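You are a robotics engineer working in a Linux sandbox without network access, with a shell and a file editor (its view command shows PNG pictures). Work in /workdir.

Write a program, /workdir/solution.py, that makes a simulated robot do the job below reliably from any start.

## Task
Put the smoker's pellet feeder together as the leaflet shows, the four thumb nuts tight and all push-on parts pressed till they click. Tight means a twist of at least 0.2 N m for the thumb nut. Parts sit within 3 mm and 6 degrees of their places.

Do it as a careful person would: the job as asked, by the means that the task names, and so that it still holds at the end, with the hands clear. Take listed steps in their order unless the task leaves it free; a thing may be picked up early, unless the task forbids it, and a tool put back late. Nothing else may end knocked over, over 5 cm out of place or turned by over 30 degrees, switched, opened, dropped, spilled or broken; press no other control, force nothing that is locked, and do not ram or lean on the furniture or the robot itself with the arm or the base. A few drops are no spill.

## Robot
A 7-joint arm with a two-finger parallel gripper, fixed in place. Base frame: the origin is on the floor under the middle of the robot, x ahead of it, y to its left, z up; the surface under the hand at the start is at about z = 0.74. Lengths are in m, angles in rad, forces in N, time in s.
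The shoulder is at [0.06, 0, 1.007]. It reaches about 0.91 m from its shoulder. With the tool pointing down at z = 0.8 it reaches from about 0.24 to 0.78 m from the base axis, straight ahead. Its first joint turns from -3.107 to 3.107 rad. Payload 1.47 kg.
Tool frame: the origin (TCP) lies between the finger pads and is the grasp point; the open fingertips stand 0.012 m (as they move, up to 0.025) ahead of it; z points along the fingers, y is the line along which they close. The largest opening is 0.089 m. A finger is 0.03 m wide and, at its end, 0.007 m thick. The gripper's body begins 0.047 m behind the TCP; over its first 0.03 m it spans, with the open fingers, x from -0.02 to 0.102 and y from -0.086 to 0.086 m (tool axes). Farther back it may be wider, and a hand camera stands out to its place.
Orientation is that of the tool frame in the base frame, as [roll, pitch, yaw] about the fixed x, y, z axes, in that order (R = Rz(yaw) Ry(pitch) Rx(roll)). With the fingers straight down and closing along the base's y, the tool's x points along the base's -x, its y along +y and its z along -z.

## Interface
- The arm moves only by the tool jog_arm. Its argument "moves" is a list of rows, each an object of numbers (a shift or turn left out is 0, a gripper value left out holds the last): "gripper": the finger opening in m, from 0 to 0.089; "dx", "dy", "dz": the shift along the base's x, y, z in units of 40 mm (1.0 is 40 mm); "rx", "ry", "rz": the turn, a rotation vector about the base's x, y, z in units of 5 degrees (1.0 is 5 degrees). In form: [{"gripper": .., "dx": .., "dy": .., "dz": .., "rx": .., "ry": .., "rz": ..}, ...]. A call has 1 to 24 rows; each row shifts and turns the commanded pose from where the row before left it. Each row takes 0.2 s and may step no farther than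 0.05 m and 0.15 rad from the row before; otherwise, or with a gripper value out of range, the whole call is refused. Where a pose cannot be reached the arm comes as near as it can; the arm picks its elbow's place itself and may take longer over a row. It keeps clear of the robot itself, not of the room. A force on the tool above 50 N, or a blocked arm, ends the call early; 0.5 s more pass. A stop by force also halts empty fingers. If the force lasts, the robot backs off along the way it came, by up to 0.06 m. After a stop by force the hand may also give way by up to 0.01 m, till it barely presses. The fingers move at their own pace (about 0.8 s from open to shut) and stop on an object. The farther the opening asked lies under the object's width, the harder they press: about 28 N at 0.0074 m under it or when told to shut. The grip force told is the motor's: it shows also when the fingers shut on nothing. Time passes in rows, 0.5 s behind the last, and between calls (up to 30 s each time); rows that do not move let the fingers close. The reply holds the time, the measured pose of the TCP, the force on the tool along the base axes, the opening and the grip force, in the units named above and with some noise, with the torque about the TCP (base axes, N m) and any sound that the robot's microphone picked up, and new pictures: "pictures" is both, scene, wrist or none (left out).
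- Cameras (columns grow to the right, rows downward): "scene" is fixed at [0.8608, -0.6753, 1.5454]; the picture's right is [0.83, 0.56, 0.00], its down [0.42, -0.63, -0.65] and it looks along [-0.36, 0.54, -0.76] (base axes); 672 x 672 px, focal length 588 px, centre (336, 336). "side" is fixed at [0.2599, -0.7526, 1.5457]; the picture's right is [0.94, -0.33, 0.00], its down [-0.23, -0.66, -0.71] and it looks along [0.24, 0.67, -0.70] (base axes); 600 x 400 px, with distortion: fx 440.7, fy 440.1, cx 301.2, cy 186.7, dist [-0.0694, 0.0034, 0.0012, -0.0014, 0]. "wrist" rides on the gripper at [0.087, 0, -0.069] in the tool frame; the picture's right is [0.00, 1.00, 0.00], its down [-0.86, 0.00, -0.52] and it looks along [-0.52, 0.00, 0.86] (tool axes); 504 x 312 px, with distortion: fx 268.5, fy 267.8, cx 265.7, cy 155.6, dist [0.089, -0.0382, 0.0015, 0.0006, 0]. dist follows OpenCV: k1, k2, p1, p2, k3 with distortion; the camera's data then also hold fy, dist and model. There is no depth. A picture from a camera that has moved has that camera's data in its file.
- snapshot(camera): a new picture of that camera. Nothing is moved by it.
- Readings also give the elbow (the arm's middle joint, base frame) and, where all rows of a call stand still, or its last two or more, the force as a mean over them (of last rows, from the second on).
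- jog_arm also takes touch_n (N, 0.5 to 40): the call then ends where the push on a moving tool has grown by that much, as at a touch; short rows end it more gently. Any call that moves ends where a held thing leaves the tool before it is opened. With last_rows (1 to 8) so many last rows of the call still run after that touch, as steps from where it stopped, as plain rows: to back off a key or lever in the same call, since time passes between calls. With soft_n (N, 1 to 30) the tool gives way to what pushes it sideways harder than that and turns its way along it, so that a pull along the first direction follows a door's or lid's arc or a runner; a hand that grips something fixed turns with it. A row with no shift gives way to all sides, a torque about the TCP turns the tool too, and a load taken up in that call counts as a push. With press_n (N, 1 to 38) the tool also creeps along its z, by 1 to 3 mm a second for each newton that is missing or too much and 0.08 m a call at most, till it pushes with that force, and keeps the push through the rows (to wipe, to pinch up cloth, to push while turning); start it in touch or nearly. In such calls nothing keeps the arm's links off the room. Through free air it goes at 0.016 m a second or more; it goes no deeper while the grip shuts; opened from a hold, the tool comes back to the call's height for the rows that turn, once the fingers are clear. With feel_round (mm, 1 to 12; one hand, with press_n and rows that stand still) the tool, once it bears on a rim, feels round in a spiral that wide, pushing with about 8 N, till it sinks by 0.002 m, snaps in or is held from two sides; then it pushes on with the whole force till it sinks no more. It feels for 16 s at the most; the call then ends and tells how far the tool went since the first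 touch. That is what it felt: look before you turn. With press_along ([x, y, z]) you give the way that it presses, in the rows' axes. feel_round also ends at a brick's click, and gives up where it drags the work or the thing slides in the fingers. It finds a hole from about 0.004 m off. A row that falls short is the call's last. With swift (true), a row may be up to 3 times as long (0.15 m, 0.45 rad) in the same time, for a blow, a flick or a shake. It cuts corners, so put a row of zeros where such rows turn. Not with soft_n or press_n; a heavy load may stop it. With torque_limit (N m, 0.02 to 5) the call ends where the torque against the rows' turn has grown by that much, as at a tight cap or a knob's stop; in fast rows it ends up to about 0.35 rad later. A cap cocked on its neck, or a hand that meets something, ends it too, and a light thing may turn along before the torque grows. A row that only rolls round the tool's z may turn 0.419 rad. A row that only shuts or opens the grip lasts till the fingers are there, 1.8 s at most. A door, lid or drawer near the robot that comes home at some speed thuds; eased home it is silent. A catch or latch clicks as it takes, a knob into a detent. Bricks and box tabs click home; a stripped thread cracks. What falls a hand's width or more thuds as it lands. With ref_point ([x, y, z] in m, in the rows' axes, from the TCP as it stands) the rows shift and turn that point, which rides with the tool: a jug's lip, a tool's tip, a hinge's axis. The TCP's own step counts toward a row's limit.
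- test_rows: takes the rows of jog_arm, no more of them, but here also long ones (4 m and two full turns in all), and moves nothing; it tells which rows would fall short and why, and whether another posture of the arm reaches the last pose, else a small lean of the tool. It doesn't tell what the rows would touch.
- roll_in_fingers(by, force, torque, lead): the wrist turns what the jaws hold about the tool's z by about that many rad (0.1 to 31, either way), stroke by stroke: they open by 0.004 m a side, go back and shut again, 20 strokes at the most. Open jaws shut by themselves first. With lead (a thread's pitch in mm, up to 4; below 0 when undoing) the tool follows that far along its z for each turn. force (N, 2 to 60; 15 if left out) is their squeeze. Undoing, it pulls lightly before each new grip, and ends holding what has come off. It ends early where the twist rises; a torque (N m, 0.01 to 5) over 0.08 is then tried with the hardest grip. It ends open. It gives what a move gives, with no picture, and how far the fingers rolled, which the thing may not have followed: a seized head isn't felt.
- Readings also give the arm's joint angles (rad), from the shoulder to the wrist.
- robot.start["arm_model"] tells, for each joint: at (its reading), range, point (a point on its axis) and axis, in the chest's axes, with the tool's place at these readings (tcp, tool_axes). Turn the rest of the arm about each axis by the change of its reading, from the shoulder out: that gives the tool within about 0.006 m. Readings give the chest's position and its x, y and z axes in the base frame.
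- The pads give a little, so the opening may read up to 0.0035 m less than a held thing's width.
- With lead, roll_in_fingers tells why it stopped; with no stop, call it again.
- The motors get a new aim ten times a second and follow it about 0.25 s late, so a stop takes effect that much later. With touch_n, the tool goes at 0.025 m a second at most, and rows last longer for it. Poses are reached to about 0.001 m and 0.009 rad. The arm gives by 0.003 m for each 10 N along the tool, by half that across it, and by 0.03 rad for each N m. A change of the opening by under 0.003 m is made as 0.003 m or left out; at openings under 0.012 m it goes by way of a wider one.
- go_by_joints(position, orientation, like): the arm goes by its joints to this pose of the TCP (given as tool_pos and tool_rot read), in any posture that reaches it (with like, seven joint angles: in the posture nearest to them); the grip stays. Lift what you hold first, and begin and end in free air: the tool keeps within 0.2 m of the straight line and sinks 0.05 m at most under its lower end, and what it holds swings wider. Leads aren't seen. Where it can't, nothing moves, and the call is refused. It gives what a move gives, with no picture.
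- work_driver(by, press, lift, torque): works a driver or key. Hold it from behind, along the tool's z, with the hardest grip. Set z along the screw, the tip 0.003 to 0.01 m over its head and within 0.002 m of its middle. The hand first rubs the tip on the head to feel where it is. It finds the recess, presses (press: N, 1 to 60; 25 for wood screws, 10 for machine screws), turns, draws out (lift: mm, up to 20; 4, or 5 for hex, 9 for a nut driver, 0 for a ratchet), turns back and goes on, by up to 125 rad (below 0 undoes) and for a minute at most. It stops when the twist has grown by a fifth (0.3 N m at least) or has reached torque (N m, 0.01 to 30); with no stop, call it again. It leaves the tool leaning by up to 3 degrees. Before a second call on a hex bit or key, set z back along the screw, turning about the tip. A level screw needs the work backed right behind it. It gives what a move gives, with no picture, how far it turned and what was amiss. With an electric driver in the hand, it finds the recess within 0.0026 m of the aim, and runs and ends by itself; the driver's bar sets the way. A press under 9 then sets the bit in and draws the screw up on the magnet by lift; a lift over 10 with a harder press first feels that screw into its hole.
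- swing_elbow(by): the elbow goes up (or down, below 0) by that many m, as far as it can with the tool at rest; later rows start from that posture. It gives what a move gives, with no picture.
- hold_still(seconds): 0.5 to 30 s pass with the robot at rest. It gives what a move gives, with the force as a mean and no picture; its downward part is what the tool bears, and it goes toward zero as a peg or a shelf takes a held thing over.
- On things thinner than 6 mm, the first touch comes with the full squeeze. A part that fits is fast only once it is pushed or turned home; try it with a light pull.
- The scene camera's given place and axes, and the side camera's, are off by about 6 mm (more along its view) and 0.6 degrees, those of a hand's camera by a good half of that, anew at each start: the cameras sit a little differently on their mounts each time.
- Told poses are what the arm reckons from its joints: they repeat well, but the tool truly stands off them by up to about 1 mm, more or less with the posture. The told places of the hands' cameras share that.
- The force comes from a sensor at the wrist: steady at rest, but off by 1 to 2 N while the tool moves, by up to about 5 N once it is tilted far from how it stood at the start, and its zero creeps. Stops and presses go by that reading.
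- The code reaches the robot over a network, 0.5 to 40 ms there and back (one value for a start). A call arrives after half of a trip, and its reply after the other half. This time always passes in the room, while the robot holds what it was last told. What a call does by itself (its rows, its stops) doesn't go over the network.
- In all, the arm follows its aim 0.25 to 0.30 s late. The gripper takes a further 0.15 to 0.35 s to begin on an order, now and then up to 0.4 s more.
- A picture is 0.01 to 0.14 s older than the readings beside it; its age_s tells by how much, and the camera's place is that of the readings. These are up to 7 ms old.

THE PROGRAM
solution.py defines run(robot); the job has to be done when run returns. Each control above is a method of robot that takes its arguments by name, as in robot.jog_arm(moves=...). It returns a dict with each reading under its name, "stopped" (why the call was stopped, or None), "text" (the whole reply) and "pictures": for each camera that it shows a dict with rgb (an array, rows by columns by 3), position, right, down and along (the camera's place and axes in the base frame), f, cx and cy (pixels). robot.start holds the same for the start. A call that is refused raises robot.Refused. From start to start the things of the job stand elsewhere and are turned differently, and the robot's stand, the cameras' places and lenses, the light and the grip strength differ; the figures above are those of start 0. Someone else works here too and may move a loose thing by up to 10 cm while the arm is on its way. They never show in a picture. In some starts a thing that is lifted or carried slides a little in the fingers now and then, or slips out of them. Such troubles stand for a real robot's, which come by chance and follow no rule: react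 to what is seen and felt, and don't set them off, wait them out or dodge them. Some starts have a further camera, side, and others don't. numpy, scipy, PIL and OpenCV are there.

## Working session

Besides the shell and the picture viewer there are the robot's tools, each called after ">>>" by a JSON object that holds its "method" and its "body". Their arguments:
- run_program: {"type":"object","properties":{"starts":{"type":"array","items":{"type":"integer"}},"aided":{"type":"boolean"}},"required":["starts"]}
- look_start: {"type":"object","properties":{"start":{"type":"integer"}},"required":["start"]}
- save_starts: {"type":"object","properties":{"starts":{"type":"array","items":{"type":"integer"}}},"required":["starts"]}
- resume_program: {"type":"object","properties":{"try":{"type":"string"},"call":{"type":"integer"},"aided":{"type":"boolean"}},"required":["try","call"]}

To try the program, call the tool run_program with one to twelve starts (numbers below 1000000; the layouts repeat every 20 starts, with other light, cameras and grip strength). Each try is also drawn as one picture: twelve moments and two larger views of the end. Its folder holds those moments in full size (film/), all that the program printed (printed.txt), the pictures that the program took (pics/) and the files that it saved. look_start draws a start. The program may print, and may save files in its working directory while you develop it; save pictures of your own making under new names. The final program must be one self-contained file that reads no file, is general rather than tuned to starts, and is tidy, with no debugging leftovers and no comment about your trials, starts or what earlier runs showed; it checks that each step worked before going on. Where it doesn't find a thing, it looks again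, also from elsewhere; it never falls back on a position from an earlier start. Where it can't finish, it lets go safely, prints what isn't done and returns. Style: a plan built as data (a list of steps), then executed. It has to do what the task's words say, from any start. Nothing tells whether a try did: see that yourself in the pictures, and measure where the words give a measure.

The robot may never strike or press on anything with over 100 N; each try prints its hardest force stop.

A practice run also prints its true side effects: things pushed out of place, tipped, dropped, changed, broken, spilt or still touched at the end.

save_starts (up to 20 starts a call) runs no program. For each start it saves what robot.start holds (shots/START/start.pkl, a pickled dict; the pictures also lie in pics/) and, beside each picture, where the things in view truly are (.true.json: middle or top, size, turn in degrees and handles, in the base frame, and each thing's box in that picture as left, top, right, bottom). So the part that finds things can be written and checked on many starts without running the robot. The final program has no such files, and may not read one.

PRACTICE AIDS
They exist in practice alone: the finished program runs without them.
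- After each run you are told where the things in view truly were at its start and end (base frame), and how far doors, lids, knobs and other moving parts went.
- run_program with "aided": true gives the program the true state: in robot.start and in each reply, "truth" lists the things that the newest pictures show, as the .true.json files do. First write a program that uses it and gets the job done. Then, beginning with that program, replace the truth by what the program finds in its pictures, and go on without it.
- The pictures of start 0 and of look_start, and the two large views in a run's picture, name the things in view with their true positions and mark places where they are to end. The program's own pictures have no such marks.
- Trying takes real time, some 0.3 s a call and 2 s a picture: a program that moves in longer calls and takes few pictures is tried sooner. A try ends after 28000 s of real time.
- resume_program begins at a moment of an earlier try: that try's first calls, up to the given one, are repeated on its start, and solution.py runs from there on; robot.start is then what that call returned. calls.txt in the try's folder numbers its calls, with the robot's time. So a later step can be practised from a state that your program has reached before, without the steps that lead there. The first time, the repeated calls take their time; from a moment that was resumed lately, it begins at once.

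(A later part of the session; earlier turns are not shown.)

```bash
cd /workdir; cat src/c_vision.py src/d_search.py
```

```text
# ---------------------------------------------------------------- vision

DIRECTIONS = 8          # edge directions that are told apart
UNSEEN = 0.3            # what a point scores where the picture doesn't show it
SLIDE = np.array([20, 20, 0, 0, 0, 20.0])       # spreads of a pose that only slides and turns


class Camera:
    """The wrist camera: its lens, its pose in the tool frame, and how it sees the table."""

    def __init__(self, picture, tool):
        self.focal = np.array([picture["f"], picture.get("fy", picture["f"])])
        self.centre = np.array([picture["cx"], picture["cy"]])
        self.dist = np.array(picture.get("dist", [0] * 5), float)
        axes = np.array([picture["right"], picture["down"], picture["along"]]).T
        told = pose(np.array(picture["position"]) * 1000,
                    Rotation.from_matrix(axes).as_rotvec(degrees=True))
        self.mount = inv(tool) @ told
        self.table_tone = np.zeros(3)


class View:
    """One picture, with the pose and the opening of the hand that took it."""

    def __init__(self, camera, rgb, tool, opening):
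        self.camera, self.tool, self.opening = camera, tool, opening
        self.rgb = rgb.astype(np.float32)
        self.size = np.array(rgb.shape[1::-1])
        soft = np.log(cv2.GaussianBlur(self.rgb, (0, 0), 0.7) + 15)
        self.tone = np.dstack([soft.mean(2), soft[..., 0] - soft[..., 1],
                               soft[..., 1] - soft[..., 2]])
        gx, gy = (cv2.Sobel(soft, cv2.CV_32F, *d) / 8 for d in ((1, 0), (0, 1)))
        self.grain = np.dstack([(gx * gx - gy * gy).sum(2), (2 * gx * gy).sum(2)])
        self.maps = None
        self.carried = []       # what the hand holds; it hides things as the fingers do

    @property
    def pose(self):
        return self.tool @ self.camera.mount

    def project(self, points):
        q = apply(inv(self.pose), points)
        x, y = (q[..., i] / np.maximum(q[..., 2], 1.0) for i in (0, 1))
        r2 = np.minimum(x * x + y * y, 2.0)
        k1, k2, p1, p2, k3 = self.camera.dist
        g = 1 + r2 * (k1 + r2 * (k2 + r2 * k3))
        bent = np.stack([x * g + 2 * p1 * x * y + p2 * (r2 + 2 * x * x),
                         y * g + 2 * p2 * x * y + p1 * (r2 + 2 * y * y)], -1)
        return bent * self.camera.focal + self.camera.centre

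    def on_level(self, pixels, z):
        """The points at height z that these pixels show."""
        flat = (np.asarray(pixels, float) - self.camera.centre) / self.camera.focal
        rays = cv2.undistortPoints(flat.reshape(-1, 1, 2), np.eye(3), self.camera.dist)
        rays = np.c_[rays[:, 0], np.ones(len(rays))] @ self.pose[:3, :3].T
        eye = self.pose[:3, 3]
        points = eye + rays * ((z - eye[2]) / np.minimum(rays[:, 2:], -0.05))
        return points.reshape(flat.shape[:-1] + (3,))

    def frames(self, points, border=4):
        pixels = self.project(points)
        return ((pixels > border) & (pixels < self.size - 1 - border)).all(-1)

    def size_of(self, length, at):
        return length * self.camera.focal[0] / norm(at - self.pose[:3, 3])

    def merit(self, point):
        """1 for a point in the middle of the picture, less toward its border."""
        return 1 - 0.6 * (np.abs(2 * self.project(point) / self.size - 1) ** 2).max()

    def behind_fingers(self, points):
        low, high = (corner[:6] for corner in hand_boxes(self.opening))
        eye = self.camera.mount[:3, 3]
        rays = (apply(inv(self.tool), points) - eye)[:, None] + 1e-9
        a, b = (low - 1.5 - eye) / rays, (high + 1.5 - eye) / rays
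        enters, leaves = np.minimum(a, b).max(2), np.maximum(a, b).min(2)
        return ((enters < leaves) & (enters < 1) & (leaves > 0)).any(1)

    def shows(self, points, things):
        """Which points are in the picture, hidden neither by the fingers nor by these things."""
        shown = self.frames(points) & ~self.behind_fingers(points)
        eye = self.pose[:3, 3]
        for thing in (*things, *self.carried):
            rays = points - eye
            past = norm(np.cross(unit(rays), thing.middle - eye), axis=1)
            near = np.flatnonzero(shown & (past < thing.shape.radius))
            if len(near):
                corners = apply(thing.pose, thing.shape.triangles) - eye
                shown[near] = ~pierces(rays[near], corners)
        return shown

    def outline(self, thing, others=(), step=2.0):
        """Points on the thing's visible edges, their pixels and the edges' normals there."""
        shape = thing.shape
        eye = apply(inv(thing.pose), self.pose[:3, 3])
        facing = (shape.normals * (shape.points[shape.quads[:, 0]] - eye)).sum(1) < 0
        drawn = shape.sharp | (facing[shape.sides[0]] != facing[shape.sides[1]])
        a, b = apply(thing.pose, shape.points[shape.edges[drawn].T])
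        lengths = np.minimum(norm(self.project(b) - self.project(a), axis=1), 600) / step
        ends = np.cumsum(lengths)
        marks = np.arange(0.5, ends[-1])
        k = np.searchsorted(ends, marks)
        along = b[k] - a[k]
        points = a[k] + along * ((ends[k] - marks) / lengths[k])[:, None]
        shown = self.shows(points, [thing, *others])
        points, along = points[shown], along[shown]
        pixels = self.project(points)
        tangents = unit(self.project(points + 1e-3 * along) - pixels)
        return points, pixels, tangents[:, ::-1] * (-1, 1)

    def edge_offsets(self, pixels, normals, reach):
        """How far along each normal the picture has an edge, and how clear that edge is."""
        s = np.arange(-reach - 1, reach + 1.01, 0.5)
        profile = 0
        for aside in (-1, 0, 1):
            origin = pixels + aside * normals[:, ::-1] * (1, -1)
            grid = (origin[:, None] + normals[:, None] * s[:, None]).astype(np.float32)
            profile += cv2.remap(self.rgb, grid, None, cv2.INTER_CUBIC,
                                 borderMode=cv2.BORDER_REPLICATE) / 3
        slope = norm(profile[:, 2:] - profile[:, :-2], axis=2)
        before, here, after, s = slope[:, :-2], slope[:, 1:-1], slope[:, 2:], s[2:-2]
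        merit = ((here >= after) & (here > before)) * np.minimum(here, 25)
        best = np.arange(len(pixels)), (merit * np.exp(-0.5 * (s / reach / 0.6) ** 2)).argmax(1)
        a, b, c = before[best], here[best], after[best]
        offsets = s[best[1]] + 0.25 * np.clip((a - c) / (a - 2 * b + c - 1e-9), -1, 1)
        return offsets, np.clip((merit[best] - 4) / 16, 0, 1)

    def evidence(self):
        """Maps from 0 to 1: one of edges for each direction, then one for each paint."""
        if self.maps is None:
            maps = []
            for angle in np.arange(DIRECTIONS) * 2 * np.pi / DIRECTIONS:
                power = np.maximum(self.grain @ np.float32([np.cos(angle), np.sin(angle)]), 0)
                maps.append(power / (power + 0.06 ** 2))
            tone = self.tone - self.camera.table_tone
            likes = [np.exp(-0.5 * (((tone - mean) / spread) ** 2).sum(2) / 2)
                     for mean, spread in PAINTS.values()]
            maps += [like / (like + likes[0] + 0.1) for like in likes]
            self.maps = np.float32(maps)
            glare = (self.rgb[..., :2] > 240).all(2) & (self.rgb[..., 2] > 215)
            for paint in ("brass", "steel"):
                self.maps[DIRECTIONS + list(PAINTS).index(paint), glare] = 0.7
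            self.maps[:, self.finger_mask()] = UNSEEN
        return self.maps

    def finger_mask(self):
        mask = np.zeros(self.size[::-1], np.uint8)
        for ends in hand_boxes(self.opening).transpose(1, 2, 0)[:6]:
            corners = self.project(apply(self.tool, list(itertools.product(*ends))))
            cv2.fillConvexPoly(mask, cv2.convexHull(np.int32(corners)), 1)
        return mask > 0

    def template(self, thing, others=()):
        """What the picture should show of a thing: rows of map, row and column, for its
        edges and for its paint."""
        _, pixels, normals = self.outline(thing, others)
        directions = np.round(np.arctan2(normals[:, 1], normals[:, 0]) / np.pi * DIRECTIONS)
        shape, eye = thing.shape, apply(inv(thing.pose), self.pose[:3, 3])
        squareness = np.abs((shape.skin_normals * unit(shape.skin - eye)).sum(1))
        picks = np.flatnonzero(squareness > np.arange(len(squareness)) * 0.618 % 1)[:400]
        picks = picks[self.shows(apply(thing.pose, shape.skin[picks]), [thing, *others])]
        spots = self.project(apply(thing.pose, shape.skin[picks]))
        return [np.c_[maps, np.round(at[:, ::-1])].astype(int) for maps, at in (
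            (directions % DIRECTIONS, pixels), (shape.skin_paints[picks] + DIRECTIONS, spots))]


def pierces(rays, corners):
    """Which rays from the origin pass through one of these triangles short of their ends."""
    walls = np.cross(corners, np.roll(corners, -1, axis=1))
    volume = (walls[:, 0] * corners[:, 2]).sum(1)
    walls = np.float32(walls * np.sign(volume)[:, None, None])
    a, b, c = (np.float32(rays) @ walls[:, i].T for i in range(3))
    short = np.float32(1 - 0.6 / norm(rays, axis=1, keepdims=True))
    return ((a > 0) & (b > 0) & (c > 0) & ((a + b + c) * short > np.abs(volume))).any(1)


def fit(things, views, spread, others=(), reaches=(4, 3, 2, 1.5), axes=np.eye(3), calibrate=False):
    """The motion that lays the edges of these things, as one body, on those in the views.

    spread tells how far the body may be off along and about the axes. With calibrate, the
    camera's mount is corrected as well.
    """
    spread = np.r_[spread, np.array([5, 5, 5, 0.5, 0.5, 0.5]) * calibrate]
    pivot, motion, total = things[0].middle, np.eye(4), np.zeros(12)
    for reach in reaches:
        body = [thing.at(motion @ thing.pose) for thing in things]
        rows = []
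        for view, thing in itertools.product(views, body):
            blockers = [other for other in (*body, *others) if other is not thing]
            points, pixels, normals = view.outline(thing, blockers)
            if len(points):
                pull = np.transpose([((view.project(points + 0.01 * e) - pixels) * normals).sum(1)
                                     for e in np.eye(3)]) / 0.01
                lever = np.radians(np.cross(points - pivot, pull))
                swing = np.radians(np.cross(points - view.pose[:3, 3], pull))
                rows.append(np.column_stack([
                    pull @ axes, lever @ axes, -pull @ view.pose[:3, :3],
                    -swing @ view.pose[:3, :3], *view.edge_offsets(pixels, normals, reach)]))
        if not rows:
            break
        rows = np.vstack(rows)
        J, offsets, clear, step = rows[:, :12] * spread, rows[:, 12], rows[:, 13], np.zeros(12)
        for scale in (1, 0.5, 0.25, 0.25, 0.25):
            weights = clear / (1 + ((offsets - J @ step) / (reach * scale)) ** 2)
            step = np.linalg.solve(J.T @ (J * weights[:, None]) + np.eye(12),
                                   J.T @ (weights * offsets) - total)
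        total += step
        step *= spread
        motion = shifted(turned(motion, axes @ step[3:6], pivot), axes @ step[:3])
        pivot = pivot + axes @ step[:3]
        if calibrate:
            views[0].camera.mount = views[0].camera.mount @ pose(step[6:9], step[9:])
    return motion


def score(thing, views, others=()):
    """How well the views show the thing's edges and paint where it is taken to be."""
    edges, paint = [np.full(20, UNSEEN)], [np.full(10, UNSEEN)]
    for view in views:
        for values, rows in zip((edges, paint), view.template(thing, others)):
            values.append(view.evidence()[tuple(rows.T)])
    return float(np.sqrt(np.concatenate(edges).mean() * np.concatenate(paint).mean()))


def slide(thing, view, reach, others=()):
    """The thing shifted over the table to where its template suits the view best."""
    maps = np.pad(view.evidence(), [(0, 0), (reach, reach), (reach, reach)],
                  constant_values=UNSEEN)
    windows = sliding_window_view(maps, (2 * reach + 1,) * 2, axis=(1, 2))
    match = 1
    for rows in view.template(thing, others):
        rows = rows[::len(rows) // 200 + 1]
        match = match * (windows[tuple(rows.T)].sum(0) + 10 * UNSEEN) / (len(rows) + 10)
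    by = np.array(np.unravel_index(match.argmax(), match.shape))[::-1] - reach
    middle = thing.middle
    by = view.on_level(view.project(middle) + by, middle[2]) - middle
    return Thing(thing.kind, shifted(thing.pose, by), float(np.sqrt(match.max())))


# ---------------------------------------------------------------- searching

def seeds(sample, views, known, most):
    """Places outside the known things where the views show a patch of the sample's paint and
    size, each with the view that shows it best."""
    paints = np.unique(sample.shape.skin_paints) + DIRECTIONS
    found = []
    for view in views:
        clue = view.evidence()[paints].max(0) * ~view.finger_mask()
        for thing in known:
            if thing.kind not in (BOARD, CRADLE):
                outline = view.project(apply(thing.pose, thing.shape.cloud))
                cv2.fillConvexPoly(clue, cv2.convexHull(np.int32(outline)), 0)
        size = view.size_of(sample.shape.radius, view.on_level(view.size / 2, sample.middle[2]))
        inner, outer = (cv2.GaussianBlur(clue, (0, 0), k * size, borderType=cv2.BORDER_CONSTANT)
                        for k in (0.35, 1))
        clue = inner - outer
        for row, column in np.argwhere((clue == cv2.dilate(clue, np.ones((9, 9)))) & (clue > 0.07)):
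            place = view.on_level((column, row), sample.middle[2])
            found.append((-clue[row, column] * view.merit(place), place, view))
    kept = []
    for _, place, view in sorted(found, key=lambda seed: seed[0]):
        if all(norm(place - other) > 0.7 * sample.shape.radius for other, _ in kept):
            kept.append((place, view))
    return kept[:most]


def match_near(thing, view, views, known, reach):
    """The thing, turned any way and shifted by up to reach, as it suits the views best."""
    def turn_and_slide(start, turns, pixels):
        tries = [slide(start.at(turned(start.pose, turn * UP, start.middle)), view,
                       int(pixels + 3), known) for turn in turns]
        return max(tries, key=lambda t: t.score)

    period = thing.kind.period if thing.pose[2, 2] > 0.99 else 360
    step, pixels = np.clip(900 / thing.shape.radius, 10, 15), view.size_of(reach, thing.middle)
    rough = [turn_and_slide(thing, np.arange(0, max(period, 1), step), pixels)]
    if period == 360:
        rough.append(turn_and_slide(rough[0], [180], pixels / 2))
    found = []
    for thing in rough:
        for finer in (2, 4):
            thing = turn_and_slide(thing, (0, -step / finer, step / finer), pixels / finer ** 2)
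        found.append(polish(thing, views, known))
    return max(found, key=lambda t: t.score)


def polish(thing, views, others, reaches=(4, 3, 2, 1.5)):
    """The thing fitted on its level to the views that show it, with its score."""
    skin = apply(thing.pose, thing.shape.skin[:100])
    views = [view for view in views if view.frames(skin).mean() > 0.1]
    thing = thing.at(fit([thing], views, SLIDE, others, reaches) @ thing.pose)
    thing.score = score(thing, views, others)
    return thing


def hunt(sample, views, known, most):
    """Where things that stand like the sample seem to be, the likeliest first."""
    found = []
    for place, view in seeds(sample, views, known, most):
        guess = sample.at(shifted(sample.pose, place - sample.middle))
        found.append(match_near(guess, view, views, known, 0.6 * sample.shape.radius))
    kept = []
    for thing in sorted(found, key=lambda t: -t.score):
        if not any(overlap(thing, other) for other in kept):
            kept.append(thing)
    return kept


def overlap(a, b):
    """Whether two things would take up the same place on the table."""
    cells = [set(map(tuple, np.round(apply(t.pose, t.shape.skin)[:, :2] / 8))) for t in (a, b)]
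    return len(cells[0] & cells[1]) > 0.3 * min(map(len, cells))


def nearest_alike(thing, near):
    """Of the poses in which the thing looks the same, the one turned least from this one."""
    period = thing.kind.period or 0.25
    twist = heading((inv(thing.pose) @ near)[:3, 0])
    return thing.pose @ spin(period * round(twist / period))
```

```bash
cd /workdir; cat src/e_planning.py src/f_arm.py
```

```text
# ---------------------------------------------------------------- planning moves

SHOULDER = np.array([60.0, 0.0, 1007.0])
REACH = 636             # greatest stretch that is planned with
DOWN = pose(turn=(0, 180, 0))
TILTS = (0, -10, 10, -17, 17, -25, 25, -35, 35, -45, 45)
ROOM_TO_TAKE, ROOM_TO_LEAVE = 14, 9     # how much wider than a part the fingers open


def heading(v):
    return np.degrees(np.arctan2(v[1], v[0]))


def hand_pose(at, yaw, tilt=0):
    """Fingers down, turned by yaw, and tilted about the line along which they close."""
    return pose(at) @ spin(yaw) @ pose(turn=(0, -tilt, 0)) @ DOWN


def backed(tool, by):
    return tool @ pose((0, 0, -by))


def stretch(tool):
    """The distance that upper arm and forearm have to span for this pose."""
    wrist = backed(tool, 247)[:3, 3] - SHOULDER
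    along = wrist @ tool[:3, 2]
    return np.hypot(along, norm(wrist - along * tool[:3, 2]) - 76)


def within_reach(tool):
    while stretch(tool) > REACH:
        tool = shifted(tool, 3 * unit((SHOULDER - tool[:3, 3]) * (1, 1, 0)))
    return tool


def yaw_and_lean(tool):
    """The yaw as the wrist reaches it without passing its stop, and the lean left over."""
    M = tool @ DOWN
    middle = heading(tool[:3, 3] - SHOULDER) + 180
    yaw = heading((M[0, 0] + M[1, 1], M[1, 0] - M[0, 1]))
    return middle + (yaw - middle + 180) % 360 - 180, turn_between(np.eye(4), spin(-yaw) @ M)


def wrist_roll(tool):
    return yaw_and_lean(tool)[0] - heading(tool[:3, 3] - SHOULDER) - 180


def looking_at(point, yaw, tilt, distance, mount):
    """The pose of the hand from which its camera looks at a point."""
    tool = hand_pose((0, 0, 0), yaw, tilt)
    return within_reach(shifted(tool, point - apply(tool @ mount, (0, 0, distance))))


def lowest(tool, boxes):
    low, high = boxes
    return tool[2, 3] + np.minimum(low * tool[2, :3], high * tool[2, :3]).sum(1).min()


def clearance(tool, boxes, cloud, enough=25):
    """The least distance between boxes in the tool frame and a cloud of points."""
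    low, high = boxes
    points = apply(inv(tool), cloud)
    points = points[((points > low.min(0) - enough) & (points < high.max(0) + enough)).all(1), None]
    gaps = np.maximum(np.maximum(low - points, points - high), 0)
    return np.sqrt((gaps ** 2).sum(2).min(initial=enough ** 2))


def cloud_of(things):
    return np.vstack([np.zeros((0, 3))] + [apply(t.pose, t.shape.cloud) for t in things])


def route(start, start_yaw, goal, boxes, cloud, ceiling):
    """Poses that lead across from above the start to above the goal, with the boxes higher
    than the ceiling and clear of the cloud."""
    (_, lean), (goal_yaw, goal_lean) = yaw_and_lean(start), yaw_and_lean(goal)
    ends = np.r_[start[:3, 3], start_yaw, lean], np.r_[goal[:3, 3], goal_yaw, goal_lean]
    count = 2 + int(max(norm(ends[1][:3] - ends[0][:3]) / 38, abs(goal_yaw - start_yaw) / 7.5))
    line = [pose(p[:3]) @ spin(p[3]) @ pose(turn=p[4:]) @ DOWN for p in np.linspace(*ends, count)]
    for height in ceiling + np.arange(0, 200, 15):
        path = [within_reach(shifted(T, UP * max(0, height - lowest(T, boxes)))) for T in line]
        if all(clearance(T, boxes, cloud) > 12 for T in path):
            break
    return path


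@dataclass
class Grasp:
    """A way to take a part, and the pose in which it is then set down."""
    width: float
    hold: np.ndarray        # the part's pose in the tool frame
    goal: np.ndarray
    cost: float = 0.0


def ways_to_take(thing):
    """Poses of the hand on a thing as it rests, each with its grip and tilt."""
    axis, foot = thing.pose[:3, 2], thing.foot
    for tilt, grip in itertools.product(TILTS, thing.kind.grips):
        if grip.across is not None:
            across = (thing.pose @ spin(grip.across))[:3, 0]
            yaws = heading(across) + np.array([90, -90]) if abs(across[2]) < 0.1 else ()
        elif abs(axis[2]) > 0.99:
            yaws = range(0, 360, 15)
        else:
            yaws = heading(axis) + np.array([0, 180])
        at = apply(thing.pose, grip.at)
        # A tilted pad reaches down with one corner, so that corner is moved toward the part.
        sine, cosine = np.sin(np.radians(tilt)), np.cos(np.radians(tilt))
        past = (min(grip.depth, at[2] - foot - 2) - 15 * (1 - abs(sine)) * abs(sine)) / cosine
        offset = pose((-15 * sine, 0, past - fingertip(grip.width)))
        for yaw in yaws:
            yield hand_pose(at, yaw, tilt) @ offset, grip, tilt


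def awkwardness(tool, opening, cloud, table, way_out):
    """How little a pose of the open hand is to be wished for; infinite if it won't do."""
    lean, roll = angle_between(tool[:3, 2], -UP), abs(wrist_roll(tool))
    boxes, far = hand_boxes(opening), max(stretch(tool), stretch(shifted(tool, 30 * UP)))
    if lean > 56 or roll > 170 - lean or far > REACH or lowest(tool, boxes) < table + 1:
        return np.inf
    room = min(clearance(shifted(tool, way_out * k), boxes, cloud) for k in (2, 20, 45))
    return 40 / room + lean / 10 + roll / 90 + max(0, far - 615) / 5 if room > 2.5 else np.inf


def plan_grasp(thing, goals, others, table):
    """The best way to take the thing to one of the goals, or None."""
    cloud, own = cloud_of(others), cloud_of([thing])
    here, there = (cloud[norm(cloud - p, axis=1) < 250] for p in (thing.middle, goals[0][:3, 3]))
    best, leaving = Grasp(0, None, None, np.inf), {}
    for tool, grip, tilt in ways_to_take(thing):
        cost, opening = grip.cost + 4 * bool(tilt) + abs(tilt) / 3, grip.width + ROOM_TO_TAKE
        if cost + 3 > best.cost or tilt and clearance(tool, hand_boxes(opening), own) < 0.5:
            continue
        cost += awkwardness(tool, opening, here, table, -tool[:3, 2])
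        hold = inv(tool) @ thing.pose
        for goal in goals if cost < best.cost else ():
            end = goal @ inv(hold)
            key = tuple(np.round(end, 2).flat)
            if key not in leaving:
                leaving[key] = awkwardness(end, grip.width + ROOM_TO_LEAVE, there, table, UP)
            total = cost + leaving[key] + abs(wrist_roll(end) - wrist_roll(tool)) / 90
            if total < best.cost:
                best = Grasp(grip.width, hold, goal, total)
    return best if best.width else None
# ---------------------------------------------------------------- the arm

class Trouble(Exception):
    """Something didn't go as planned; the step may be tried again."""


def row(shift=(0, 0, 0), turn=(0, 0, 0)):
    values = np.r_[np.asarray(shift) / 40, np.asarray(turn) / 5].tolist()
    return dict(zip(("dx", "dy", "dz", "rx", "ry", "rz"), values))


def fingers(opening):
    return {"gripper": min(opening, 89) / 1000}


class Arm:
    """The robot's moves, with its readings and the pose that it was last told to take."""

    def __init__(self, robot):
        self.robot, self.clicks, self.holding = robot, 0, False
        self.read(robot.start)
        self.aim = self.pose

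    def read(self, reply):
        self.reply, self.stopped = reply, reply.get("stopped")
        turn = Rotation.from_euler("xyz", reply["tool_rot"]).as_rotvec(degrees=True)
        self.pose = pose(np.array(reply["tool_pos"]) * 1000, turn)
        self.opening, self.twist = reply["gripper_width"] * 1000, reply["wrist_torque"][2]
        self.clicks += any(sound in str(reply.get("heard")) for sound in ("snap", "click"))

    @property
    def yaw(self):
        """The hand's yaw, counted on as the last joint stands."""
        yaw = yaw_and_lean(self.pose)[0]
        by_joint = heading(self.pose[:3, 3] - SHOULDER) + 180 - np.degrees(
            self.reply["joint angles"][6])
        return yaw + 360 * round((by_joint - yaw) / 360)

    def jog(self, rows, **options):
        for first in range(0, len(rows), 24):
            self.read(self.robot.jog_arm(moves=rows[first:first + 24], **options))
            if self.stopped:
                self.aim = self.pose
            if self.holding and (self.opening < 3 or "left the tool" in str(self.stopped)):
                self.holding = False
                raise Trouble("it slipped out of the fingers")
            if self.stopped:
                break

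    def rows_to(self, target, step):
        shift, turn = target[:3, 3] - self.aim[:3, 3], turn_between(self.aim, target)
        count = int(max(norm(shift) / step, norm(turn) / 8.4)) + 1
        self.aim = target
        return [row(shift / count, turn / count)] * count

    def move(self, *path, step=45, settle=0):
        """Goes through free air along a path of poses."""
        self.jog([r for target in path for r in self.rows_to(target, step)] + [row()] * settle)
        if self.stopped:
            raise Trouble("the arm was stopped on its way")
        if norm(self.pose[:3, 3] - self.aim[:3, 3]) > (2 if settle else 12):
            self.jog([row()] * 2)
            if norm(self.pose[:3, 3] - self.aim[:3, 3]) > 2:
                self.aim = self.pose

    def align(self, target, tip=(0, 0, 0)):
        """Brings the hand to a pose, exactly so at the point tip of the tool frame."""
        self.move(target, step=15, settle=2)
        for _ in range(4):
            at = apply(self.pose, tip)
            off, turn = apply(target, tip) - at, turn_between(self.pose, target)
            if norm(off[:2]) < 0.3 and abs(off[2]) < 1 and norm(turn) < 0.6:
                break
            turn = turn * 0.7 * (norm(turn) >= 0.6)
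            self.move(shifted(turned(self.aim, turn, at), off * (0.7 if norm(off) < 2 else 1)),
                      step=15, settle=2)

    def feel(self, by, force, step=2.0):
        """Moves slowly until it pushes with this force; tells whether it came to that."""
        self.jog(self.rows_to(shifted(self.aim, by), step), touch_n=force)
        return bool(self.stopped)

    def push(self, force, travel):
        """Pushes down. The arm would give way outward, so it is steered a little inward."""
        inward = unit((SHOULDER - self.aim[:3, 3]) * (1, 1, 0))
        give = 0.7 * force
        return self.feel(0.17 * give * inward - (give + travel) * UP, force, step=1.5)

    def feel_round(self):
        """Seeks the hole under the held part, and then eases off."""
        self.jog([row()] * 4, press_n=8, feel_round=3, press_along=[0, 0, -1])
        self.aim = self.pose
        self.feel(-8 * UP, 3)

    def open(self, opening):
        self.holding = False
        self.jog([fingers(opening)])

    def shut(self):
        self.jog([fingers(0)])
        self.holding = self.opening > 3

    def picture(self):
        return self.robot.snapshot(camera="wrist")["pictures"]["wrist"]["rgb"]
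```

```bash
cd /workdir; cat src/g_job.py; cat dev/debug.py
```

```text
# ---------------------------------------------------------------- the job

TABLE = 740.0           # about; it is measured at the housing
FOUND = 0.5             # least score of a thing that counts as seen
SURVEY = [(720, a) for a in (-42, -21, 0, 21, 42)] + [(480, a) for a in (50, 25, 0, -25, -50)]
IN_GRIP = np.array([3, 0, 3, 0, 5.0, 0])        # how a part can slide between the pads
SEARCH_ORDER = (MOTOR, COVER, COWL, NUT, GUARD, CLIP, GRATE, THROAT, POT, AUGER, CAP, FAN, IGNITER)
PITCH = 1.0             # of the studs' thread
TIGHT = 0.27            # N m; the job asks for 0.2


@dataclass
class Step:
    kind: Kind
    seat: np.ndarray    # its place in the housing's frame
    on: Kind            # the part that takes it
    lead: float         # how far above its seat it stands if it misses its hole
    snug: float = 0.0   # how far above its seat it stands before it is pressed or screwed
    finish: str = "rest"


PLAN = [
    Step(POT, pose((-128, 0, 9)), HOUSING, 7),
    Step(IGNITER, pose((-152, 54, 13)), HOUSING, 30, 1.5, "click"),
    Step(GRATE, pose((-128, 0, 12)), POT, 39),
    Step(AUGER, pose((-5, 0, 72), (0, 90, 0)), HOUSING, 11),
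    Step(CAP, pose((52, 0, 78)), HOUSING, 7, 1, "click"),
    Step(COVER, pose((-18, 0, 68)), HOUSING, 16),
    Step(NUT, pose((-58, -36, 70)), HOUSING, 13.5, 6.6, "screw"),
    Step(NUT, pose((-58, 36, 70)), HOUSING, 13.5, 6.6, "screw"),
    Step(MOTOR, pose((128, 0, 9)), HOUSING, 16.5),
    Step(NUT, pose((128, -58, 12.5)), HOUSING, 13, 6.6, "screw"),
    Step(NUT, pose((128, 58, 12.5)), HOUSING, 13, 6.6, "screw"),
    Step(CLIP, pose((80.5, 0, 63.7)), MOTOR, 13.5, 3, "click"),
    Step(FAN, pose((128, 0, 120.5)), MOTOR, 14, 2.5, "click"),
    Step(COWL, pose((128, 0, 117)), MOTOR, 18, 1.5, "click"),
    Step(THROAT, pose((14, 0, 95)), COVER, 11),
    Step(GUARD, pose((14, 0, 131)), THROAT, 16),
]


class Job:
    def __init__(self, robot):
        self.arm = Arm(robot)
        self.camera = Camera(robot.start["pictures"]["wrist"], self.arm.pose)
        self.table = TABLE
        self.assembly = []      # the housing, then the parts fitted so far
        self.fixtures = []      # leaflet, board and cradle
        self.loose = []         # parts that wait on the table
        self.part = self.grasp = self.hold_as_seen = None       # what the hand holds, and how

    def things(self, but=None):
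        return [t for t in self.assembly + self.fixtures + self.loose if t is not but]

    def carried(self):
        return self.part.at(self.arm.pose @ self.grasp.hold)

    # ---- getting about and looking

    def look(self):
        return View(self.camera, self.arm.picture(), self.arm.pose, self.arm.opening)

    def travel(self, goal, opening=None):
        """Goes up and across to above the goal, over everything that stands loose."""
        arm = self.arm
        boxes = hand_boxes(max(arm.opening, opening or 0))
        if arm.holding:
            points = apply(self.grasp.hold, self.part.shape.points)
            boxes = np.concatenate([boxes, [[points.min(0)], [points.max(0)]]], axis=1)
        ceiling = max([self.table + 60] + [t.top for t in self.loose]) + 15
        path = route(arm.aim, arm.yaw, goal, boxes, cloud_of(self.things()), ceiling)
        arm.move(path[0])
        if opening:
            arm.open(opening)
        arm.move(*path[1:], settle=2)

    def view_from(self, tool):
        self.travel(tool)
        if norm(tool - self.arm.aim) > 1:
            self.arm.move(tool, settle=2)
        return self.look()

    def view_down(self, place, distance=380):
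        yaw = heading(place - SHOULDER) + 180
        return self.view_from(looking_at(place, yaw, -31, distance, self.camera.mount))

    def survey(self):
        return [self.view_down(apply(pose(SHOULDER * (1, 1, 0)) @ spin(angle), (far, 0, self.table)))
                for far, angle in SURVEY]

    def find_everything(self):
        self.arm.open(89)
        views = self.survey()
        self.camera.table_tone = np.median([view.tone[::4, ::4] for view in views], axis=(0, 1, 2))
        for kind, group in ((HOUSING, self.assembly), (LEAFLET, self.fixtures)):
            found = hunt(Thing(kind, pose(TABLE * UP)), views, self.things(), 2)
            group += [thing for thing in found[:1] if thing.score > FOUND]
        if not self.assembly:
            raise Trouble("the housing isn't to be seen")
        self.calibrate()
        for kind in SEARCH_ORDER:
            self.find_laid_out(kind, views)

    def calibrate(self):
        """Looks at the housing from all round, to learn how the camera truly sits."""
        housing, views = self.assembly[0], []
        housing.place = np.eye(4)
        middle = housing.pose[:3, 3] + 50 * UP
        ahead = heading(middle - SHOULDER)
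        for yaw, tilt in ((180, -25), (270, 0), (180, 0), (90, 0), (20, 0)):
            views.append(self.view_from(
                looking_at(middle, ahead + yaw, tilt, 220, self.camera.mount)))
        housing.pose = fit([housing], views, [20, 20, 2, 0, 0, 20], calibrate=True,
                           reaches=(12, 9, 6, 4, 3, 2, 1.5)) @ housing.pose
        self.table = housing.pose[2, 3]

    def find_laid_out(self, kind, views):
        level = pose(self.table * UP)
        if kind is IGNITER:
            found = [polish(Thing(kind, board.pose @ pose((0, 60, 12))), views, self.things())
                     for board in self.fixtures if board.kind is BOARD]
        else:
            found = hunt(Thing(kind, level @ kind.stand), views, self.things(), kind.count + 5)
        found = [thing for thing in found[:kind.count] if thing.score > FOUND - 0.05]
        self.loose += found
        if found and kind is AUGER:
            self.fixtures.append(Thing(CRADLE, found[0].pose @ inv(kind.stand)))
        if found and kind is NUT:
            middle = np.mean([nut.pose[:3, 3] for nut in found], axis=0)
            view = max(views, key=lambda v: v.merit(middle))
            board = match_near(Thing(BOARD, shifted(level, middle * (1, 1, 0))), view, views,
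                               self.things(), 60)
            if apply(inv(board.pose), middle)[1] > 0:
                board.pose = board.pose @ spin(180)
            self.fixtures.append(board)

    def search(self, kind, near):
        """Looks for a part that isn't where it was: first near that place, then everywhere."""
        self.arm.open(89)
        for everywhere in (near is None, True):
            places = [] if everywhere else [near * (1, 1, 0) + (0, y, self.table) for y in (-70, 70)]
            views = [self.view_down(place, 330) for place in places] or self.survey()
            found = []
            for level in (0, 12):
                sample = Thing(kind, shifted(kind.stand, (self.table + level - 12 * (
                    kind in (NUT, IGNITER))) * UP))
                found += hunt(sample, views, self.things(), 6)
            best = max(found, key=lambda thing: thing.score, default=None)
            if best and best.score > FOUND:
                self.loose.append(best)
                return best
        raise Trouble("it isn't to be seen")

    # ---- taking a part

    def goals(self, step):
        """The poses that the part may have in its seat."""
        return [self.assembly[0].pose @ step.seat @ spin(turn)
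                for turn in range(0, 360, step.kind.period or 15)]

    def approach(self, thing, goals):
        """Goes to just above the thing, and follows it if it has been moved."""
        for _ in range(5):
            grasp = plan_grasp(thing, goals, self.things(but=thing), self.table)
            if not grasp:
                raise Trouble("the hand can't get at it")
            views = []
            for back in (None, 50):
                above = within_reach(backed(thing.pose @ inv(grasp.hold), back or 100))
                if back:
                    self.arm.move(above, settle=2)
                else:
                    self.travel(above, grasp.width + ROOM_TO_TAKE)
                views.append(self.look())
                seen = match_near(thing, views[-1], views[-1:], self.things(but=thing), 8)
                if seen.score < FOUND:
                    self.loose.remove(thing)
                    thing = self.search(thing.kind, thing.middle)
                    break
                motion = nearest_alike(seen, thing.pose) @ inv(thing.pose)
                shift = norm(apply(motion, thing.middle) - thing.middle)
                thing.pose = motion @ thing.pose
                if shift > 4 or norm(turn_between(np.eye(4), motion)) > 6:
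                    break
            else:
                return thing, grasp, views
        raise Trouble("it doesn't stay in its place")

    def take(self, thing, goals):
        arm = self.arm
        thing, grasp, views = self.approach(thing, goals)
        others = self.things(but=thing)
        thing.pose = fit([thing], views, [5, 5, 0.4, 0, 0, 5], others, (2, 1.5)) @ thing.pose
        tool = thing.pose @ inv(grasp.hold)
        arm.align(backed(tool, 35))
        if arm.feel(tool[:3, 2] * 35, 6, step=4):
            arm.move(backed(arm.aim, 40))
            raise Trouble("the fingers met something on their way down")
        arm.jog([row()] * 2)
        arm.shut()
        view = self.look()
        thing.pose = fit([thing], views + [view], [2, 2, 0.4, 0, 0, 3], others, (2, 1.5)) @ thing.pose
        seen = polish(thing, [view], others, (3, 2, 1.5))
        if not -4 < arm.opening - grasp.width < 1.5 or seen.score < FOUND - 0.1:
            self.let_go(grasp.width + ROOM_TO_TAKE)
            raise Trouble("the fingers didn't close on it rightly")
        self.loose.remove(thing)
        self.part, self.grasp = seen, grasp
        grasp.hold = inv(view.tool) @ seen.pose
        self.hold_as_seen = self.hold_in(view)
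        arm.move(within_reach(shifted(arm.aim, 30 * UP)), step=10)

    def hold_in(self, view):
        """The held part's pose in the tool frame, as this view has it."""
        part = self.part.at(view.tool @ self.grasp.hold)
        motion = fit([part], [view], IN_GRIP, reaches=(6, 4, 3, 2, 1.5), axes=view.tool[:3, :3])
        return inv(view.tool) @ motion @ part.pose

    def let_go(self, opening):
        self.arm.open(opening)
        self.arm.move(within_reach(backed(self.arm.aim, 45)), step=15, settle=2)

    # ---- fitting a part

    def look_at_seat(self, step, views):
        """Adds a view, and by it corrects the part's hold and the pose of what takes it."""
        view = self.look()
        seen = self.hold_in(view)
        self.note_slide(seen)
        view.carried = [self.carried()]
        views.append(view)
        motion = fit(self.assembly, views[-1:], [5, 5, 0, 0, 0, 2], reaches=(6, 4, 2.5))
        for thing in self.assembly:
            thing.pose = motion @ thing.pose
        carrier = next(thing for thing in self.assembly if thing.kind is step.on)
        others = self.things(but=carrier)
        carrier.pose = fit([carrier], views, [1, 1, 0, 0, 0, 0.5], others, (2, 1.5)) @ carrier.pose
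        return carrier.pose @ inv(carrier.place) @ self.part.place

    def note_slide(self, seen):
        change = seen @ inv(self.hold_as_seen)
        middle = apply(self.grasp.hold, self.part.shape.middle)
        if norm(apply(change, middle) - middle) > 1.2 or norm(turn_between(np.eye(4), change)) > 2.5:
            self.grasp.hold, self.hold_as_seen = change @ self.grasp.hold, seen

    def gap(self, seat):
        return (self.arm.pose @ self.grasp.hold)[2, 3] - seat[2, 3]

    def insert(self, step):
        """Lowers the held part into its seat, and returns that."""
        arm, grasp, views = self.arm, self.grasp, []
        self.part.place = inv(self.assembly[0].pose) @ grasp.goal
        self.travel(shifted(grasp.goal @ inv(grasp.hold), (step.lead + 30) * UP))
        seat = self.look_at_seat(step, views)
        for _ in range(3):
            arm.move(shifted(seat @ inv(grasp.hold), (step.lead + 6) * UP), step=20, settle=2)
            seat = self.look_at_seat(step, views)
            arm.align(shifted(seat @ inv(grasp.hold), (step.lead + 4) * UP), grasp.hold[:3, 3])
            for force in (3, 8, None):
                if force:
                    arm.push(force, self.gap(seat) + 2)
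                else:
                    arm.feel_round()
                if self.gap(seat) < step.snug + 2:
                    return seat
        raise Trouble("it doesn't go into its seat")

    def rest(self, step, seat):
        self.arm.push(5, 2)
        self.let_go(self.grasp.width + ROOM_TO_LEAVE)

    def click(self, step, seat):
        """Presses the part home in the grip, or else with the shut fingers on its top."""
        arm = self.arm
        if not arm.clicks:
            arm.push(22, step.snug + 2)
        self.let_go(self.grasp.width + ROOM_TO_LEAVE)
        if not arm.clicks:
            top = np.r_[seat[:2, 3], self.part.at(seat).top + step.snug + 5 + fingertip(0)]
            arm.open(0)
            arm.align(hand_pose(top, arm.yaw))
            arm.feel(-12 * UP, 3)
            for force in (28, 39):
                if not arm.clicks:
                    arm.push(force, step.snug + 2)
            arm.move(shifted(arm.aim, 40 * UP), step=15, settle=2)
        if not arm.clicks:
            raise Trouble("it didn't click")

    def free_swing(self, at, opening):
        """The yaws between which the upright hand can turn at this place."""
        cloud, boxes, yaw, ends = cloud_of(self.things()), hand_boxes(opening), self.arm.yaw, []
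        for limit in -np.degrees(self.arm.reply["joints allow a turn about the tool's z of"]):
            turn, more = 0, 2 * np.sign(limit)
            while abs(turn + more) < min(abs(limit) - 3, 85) and clearance(
                    hand_pose(at, yaw + turn + more), boxes, cloud) > 4:
                turn += more
            ends.append(yaw + turn)
        return ends

    def screw(self, step, seat):
        """Runs the nut down stroke by stroke, then turns on until its twist is high enough."""
        arm, grip = self.arm, step.kind.grips[0]
        opening, to_go = grip.width + 7, self.gap(seat)
        at = apply(seat, grip.at) + (fingertip(grip.width) - grip.depth) * UP
        arm.open(opening)
        low, high = self.free_swing(at, opening)
        arm.align(hand_pose(at + to_go * UP, high))
        arm.jog([fingers(0)])

        count = int((high - low) / 23) + 1
        turn, strokes = (high - low) / count * UP, 24 // (2 * count + 3)
        for _ in range(int((to_go / PITCH + 3) * 360 / (high - low) / strokes) + 1):
            sink = np.clip(to_go / strokes, 0, PITCH * (high - low) / 360)
            to_go -= sink * strokes
            arm.jog(strokes * (count * [row(-sink / count * UP, -turn)] + [row(), fingers(opening)]
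                               + count * [row(turn=turn)] + [fingers(0)]), torque_limit=0.15)
            if arm.stopped or arm.opening < grip.width - 4:
                break
        arm.aim = arm.pose
        tight = any(self.twist_on(at, low, high, opening) for _ in range(4))
        self.let_go(opening + 3)
        if not tight:
            raise Trouble("the nut doesn't come tight")

    def twist_on(self, at, low, high, opening):
        """Takes a new grip and turns in small steps; tells whether the nut then is tight."""
        arm = self.arm
        arm.open(opening)
        arm.align(hand_pose(at, min(high, low + 60)))
        unloaded = arm.twist
        arm.jog([fingers(0)])
        while arm.yaw > low + 2 and unloaded - arm.twist < TIGHT:
            arm.move(turned(arm.aim, -3 * UP, at), settle=1)
        return unloaded - arm.twist >= TIGHT

    def confirm(self, seat):
        """Checks that the part sits in its seat, and counts it to the assembly."""
        seen = polish(self.part.at(seat), [self.look()], self.things(), (3, 2, 1.5))
        if seen.score < FOUND - 0.1 or norm(seen.pose[:3, 3] - seat[:3, 3]) > 3:
            raise Trouble("it doesn't sit in its seat")
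        seen.place = self.part.place
        self.assembly.append(seen)

    def do(self, step):
        waiting = [thing for thing in self.loose if thing.kind is step.kind]
        thing = waiting[0] if waiting else self.search(step.kind, None)
        self.take(thing, self.goals(step))
        self.arm.clicks = 0
        seat = self.insert(step)
        getattr(self, step.finish)(step, seat)
        self.confirm(seat)


def run(robot):
    job = Job(robot)
    job.find_everything()
    for step in PLAN:
        try:
            job.do(step)
            print(f"{step.kind.name}: fitted")
        except Trouble as trouble:
            print(f"{step.kind.name}: {trouble}")
            if job.arm.holding:
                return
    job.view_down(job.assembly[0].pose[:3, 3])


# ================================================================ development log
import pickle as _pk, time as _tm, os as _os
np.set_printoptions(suppress=True, precision=2, linewidth=200)
_log = open("log.txt", "w"); _n = [0, 0]; _job = [None]
def L(*a): print(*a, file=_log, flush=True)
def _wrap(cls, name, after=None, before=None):
    f = getattr(cls, name)
    def g(self, *a, **k):
        if before: before(self, *a, **k)
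        r = f(self, *a, **k)
        if after: after(self, r, *a, **k)
        return r
    setattr(cls, name, g)
_SKIP = ('t','tool_pos','tool_rot','ft_force','wrist_torque','gripper_width','grip_force','joint angles','elbow','chest position','chest axes','pictures','truth','text','stopped','mean force',"joints allow a turn about the tool's z of",'arm_model')
def _read(s, r, rep):
    _n[1] += 1
    L('   #%d' % (_n[1] - 1), rep['t'], s.pose[:3, 3].round(1), 'y%.1f l%.1f' % (yaw_and_lean(s.pose)[0], angle_between(s.pose[:3, 2], -UP)), 'F', rep['ft_force'], 'Mz', s.twist, 'w%.1f' % s.opening,
      (s.stopped or '')[:60], {k: v for k, v in rep.items() if k not in _SKIP and not k.startswith('stopped in')} or '')
_wrap(Arm, 'read', _read)
for _m in ('feel', 'feel_round', 'align', 'open', 'shut'):
    _wrap(Arm, _m, before=lambda s, *a, _m=_m, **k: L('  ', _m, *[x for x in a if np.size(x) < 4]))
def _st(T): return (T.kind.name, T.pose, T.score, T.place)
def _look(s, v):
    _n[0] += 1; _n[1] += 1; L('  look', _n[0])
    _pk.dump(dict(rgb=v.rgb.astype(np.uint8), tool=v.tool, opening=v.opening, camera=vars(s.camera), table=s.table, t=s.arm.reply['t'], truth=s.arm.reply.get('truth'),
                  assembly=[_st(t) for t in s.assembly], fixtures=[_st(t) for t in s.fixtures], loose=[_st(t) for t in s.loose],
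                  part=s.part and _st(s.part), grasp=s.grasp and vars(s.grasp), hold_as_seen=s.hold_as_seen, holding=s.arm.holding), open('v%03d.pkl' % _n[0], 'wb'))
_wrap(Job, 'look', _look)
def _d(T): return '%s %s y%.1f t%.1f s%.2f' % (T.kind.name, T.pose[:3, 3].round(1), heading(T.pose[:3, 0]), angle_between(T.pose[:3, 2], UP), T.score)
_wrap(Job, 'find_everything', lambda s, r: [L('found', _d(t)) for t in s.things()])
_wrap(Job, 'do', before=lambda s, step: L('STEP', step.kind.name, 'cpu %.0f' % _tm.process_time()))
_wrap(Job, 'search', lambda s, r, *a: L(' search ->', _d(r)), lambda s, *a: L(' search', a[0].name))
_wrap(Job, 'approach', lambda s, r, *a: L(' approach', _d(r[0]), 'cost %.1f' % r[1].cost))
_wrap(Job, 'take', lambda s, r, *a: L(' took', _d(s.part), 'hold', s.grasp.hold[:3, 3]))
def _slide(s, seen):
    c = seen @ inv(s.hold_as_seen); m = apply(s.grasp.hold, s.part.shape.middle)
    L(' slide', apply(c, m) - m, turn_between(np.eye(4), c))
_wrap(Job, 'note_slide', before=_slide)
_wrap(Job, 'look_at_seat', lambda s, r, *a: L(' seat', r[:3, 3], 'housing', s.assembly[0].pose[:3, 3], '%.2f' % heading(s.assembly[0].pose[:3, 0])))
_wrap(Job, 'gap', lambda s, r, seat: L(' gap %.1f' % r, 'off', ((s.arm.pose @ s.grasp.hold)[:2, 3] - seat[:2, 3])))
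_wrap(Job, 'free_swing', lambda s, r, *a: L(' swing', np.array(r)))
_wrap(Job, 'confirm', lambda s, r, seat: L(' confirmed', _d(s.assembly[-1]), s.assembly[-1].pose[:2, 3] - seat[:2, 3]))
_print = print
def print(*a, **k):
    if 'file' not in k: _print('SAY', *a, file=_log, flush=True)
    if 'file' in k or 'fitted' not in str(a[0]): _print(*a, **k)
```

```bash
cd /workdir; cat dev/tl.py; cat dev/t3.py dev/t4.py; ls runs/015_start0 | head -80; wc -l runs/015_start*/log.txt
```

```text
from core import *
import pickle,glob,time
np.set_printoptions(suppress=True,linewidth=200,precision=2)
def toolof(st):
    return pose(np.array(st['tool_pos'])*1e3,Rotation.from_euler('xyz',st['tool_rot']).as_rotvec(degrees=True))
def loadviews(files,cam=None):
    V=[];tr=[]
    for f in files:
        p,st,t=pickle.load(open(f,'rb'))
        if cam is None: cam=Camera(p,toolof(st))
        V.append(View(cam,p['rgb'],toolof(st),st['gripper_width']*1e3)); tr+=t or []
    return V,tr
def draw(view,things,s=2,crop=None,gain=1.3,others=(),hand=False):
    im=cv2.resize(view.rgb[...,::-1].copy(),None,fx=s,fy=s,interpolation=cv2.INTER_CUBIC); im=(255*np.clip(im/255*gain,0,1)**0.75).astype(np.uint8)
    for t in things:
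        for u in view.outline(t,[o for o in (*things,*others) if o is not t])[1]:
            cv2.circle(im,tuple(np.round(((u+.5)*s-.5)*16).astype(int).tolist()),9,(0,255,0),-1,cv2.LINE_AA,4)
    if hand:
        m=cv2.resize(view.finger_mask().astype(np.uint8),None,fx=s,fy=s,interpolation=0); cv2.drawContours(im,cv2.findContours(m,cv2.RETR_LIST,1)[0],-1,(255,0,255),1)
    if crop is not None: im=im[int(crop[1]*s):int(crop[3]*s),int(crop[0]*s):int(crop[2]*s)]
    return im
def zoom(view,things,R=None,px=300,**k):
    t=things[0]; R=R or int(min(150,t.shape.radius*1.2*268/norm(t.middle-view.pose[:3,3])+4))
    u=np.clip(view.project(t.middle),(R,R),(504-R,312-R)).astype(int)
    return cv2.resize(draw(view,things,px/(2*R),(u[0]-R,u[1]-R,u[0]+R,u[1]+R),**k),(px,px))
def grid(ims,cols,out='/tmp/a.png'):
    ims=list(ims)
    while len(ims)%cols: ims.append(np.zeros_like(ims[0]))
    cv2.imwrite(out,np.vstack([np.hstack(ims[i:i+cols]) for i in range(0,len(ims),cols)]))
def yawof(T): return np.degrees(np.arctan2(T[1,0],T[0,0]))
KINDS=[POT,IGNITER,GRATE,AUGER,CAP,COVER,NUT,MOTOR,CLIP,FAN,COWL,THROAT,GUARD]
def truthings(tr,z=740):
    out=[]
    for t in tr:
        k=[k for k in KINDS if k.name==t['name']]
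        if not k: continue
        T=pose((t['centre'][0]*1e3,t['centre'][1]*1e3,z),(0,0,t['yaw']))
        if k[0] is MOTOR: T=T@pose((10,0,0))
        T=T@k[0].stand
        if all(o.kind is not k[0] or norm(o.pose[:3,3]-T[:3,3])>5 for o in out): out.append(Thing(k[0],T))
    return out
def calibrated(s):
    V,tr=loadviews([f'../runs/014_start{s}/{k}.pkl' for k in 's0 s1 s2 s3 s4 s5 b0 b1 b2 b3 b4'.split()])
    h=Thing(HOUSING,pose((570,0,740),(0,0,-90)))
    h.pose=fit([h],V[5:],[20,20,2,0,0,20],reaches=(12,9,6,4,3,2,1.5),calibrate=True)@h.pose
    V[0].camera.table_tone=np.median(np.vstack([v.tone[::4,::4].reshape(-1,3) for v in V[:6]]),0)
    return V,h,truthings(tr,h.pose[2,3])
def cached(s):
    mount,tone,hp,T=pickle.load(open('cal12.pkl','rb'))[s]
    V,tr=loadviews([f'../runs/014_start{s}/{k}.pkl' for k in 's0 s1 s2 s3 s4 s5 b0 b1 b2 b3 b4'.split()])
    V[0].camera.mount=mount; V[0].camera.table_tone=tone
    return V,Thing(HOUSING,hp),truthings(tr,hp[2,3])
from tl import *
import sys
for s in map(int,sys.argv[1:]):
    V,h,T=cached(s); t0=time.time(); V=V[:6]
    lv=pose((0,0,740))
    L=hunt(Thing(LEAFLET,lv),V,[h],1); print(s,'leaflet',[(t.pose[:2,3].round(),round(yawof(t.pose)),round(t.score,2)) for t in L],round(time.time()-t0,1))
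    known=[h,L[0]]
    for k in (MOTOR,COVER,COWL,GUARD,NUT,CLIP,GRATE,THROAT,POT,AUGER,CAP,FAN,IGNITER):
        t0=time.time(); C=hunt(Thing(k,lv@k.stand),V,known,k.count+3); known+=C[:k.count]
        def err(t): 
            o=min([o for o in T if o.kind is k],key=lambda o:norm(o.middle-t.middle)); p=k.period
            if k is AUGER: return norm(o.middle-t.middle),angle_between(t.pose[:3,2],o.pose[:3,2])
            return norm(o.middle-t.middle), ((yawof(t.pose@inv(o.pose))+p/2)%p-p/2 if p else 0)
        print('  %-14s'%k.name,' '.join('%.2f(%.0f,%.0f)'%(t.score,*err(t)) for t in C[:k.count+1]),round(time.time()-t0,1),'BAD' if max(max(np.abs(err(t))) for t in C[:k.count])>4 else '')
        if k is NUT:
            c=np.mean([t.middle for t in C[:4]],0); v=max(V,key=lambda v:v.merit(c))
            b=match_near(Thing(BOARD,pose((*c[:2],740))),v,V,known,50); known.append(b)
            ig=[o for o in T if o.kind is IGNITER][0]; print('  board %.2f'%b.score,apply(inv(b.pose),ig.pose[:3,3]))
        if k is AUGER:
            a=C[0]; c=Thing(CRADLE,a.pose@inv(AUGER.stand)); c2=polish(c,V,known); known.append(c2); print('  cradle %.2f'%c2.score,(inv(c.pose)@c2.pose)[:3,3])
from tl import *
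import sys
for s in map(int,sys.argv[1:]):
    V,h,T=cached(s); lv=pose((0,0,740))
    L=hunt(Thing(LEAFLET,lv),V[:6],[h],1)[:1]; asm=[h]; out=[]
    for st in PLAN:
        t=[t for t in T if t.kind is st.kind][0]; T.remove(t); t0=time.time()
        g=plan_grasp(t,[h.pose@st.seat@spin(k) for k in range(0,360,st.kind.period or 15)],asm+L+T,740)
        if g:
            a=t.pose@inv(g.hold); b=g.goal@inv(g.hold)
            out.append('%s %.0f/%.0f>%.0f c%.0f w%.0f %.1fs'%(st.kind.name.split()[-1],yaw_and_lean(a)[0],yaw_and_lean(a)[1][1],yaw_and_lean(b)[0],g.cost,g.width,time.time()-t0))
        else: out.append(st.kind.name+' NONE')
        asm.append(Thing(st.kind,h.pose@st.seat))
    print(s,' | '.join(out))
calls.txt
film
film.png
log.txt
pics
printed.txt
solution.py
v001.pkl
v002.pkl
v003.pkl
v004.pkl
v005.pkl
v006.pkl
v007.pkl
v008.pkl
v009.pkl
v010.pkl
v011.pkl
v012.pkl
v013.pkl
v014.pkl
v015.pkl
v016.pkl
v017.pkl
v018.pkl
v019.pkl
v020.pkl
v021.pkl
v022.pkl
v023.pkl
v024.pkl
v025.pkl
v026.pkl
v027.pkl
v028.pkl
v029.pkl
v030.pkl
v031.pkl
v032.pkl
v033.pkl
v034.pkl
v035.pkl
v036.pkl
v037.pkl
v038.pkl
v039.pkl
v040.pkl
v041.pkl
v042.pkl
v043.pkl
v044.pkl
v045.pkl
v046.pkl
v047.pkl
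v048.pkl
v049.pkl
v050.pkl
v051.pkl
v052.pkl
v053.pkl
v054.pkl
v055.pkl
v056.pkl
v057.pkl
v058.pkl
v059.pkl
v060.pkl
v061.pkl
v062.pkl
v063.pkl
v064.pkl
  406 runs/015_start0/log.txt
  411 runs/015_start1/log.txt
  398 runs/015_start2/log.txt
  420 runs/015_start3/log.txt
 1635 total
```

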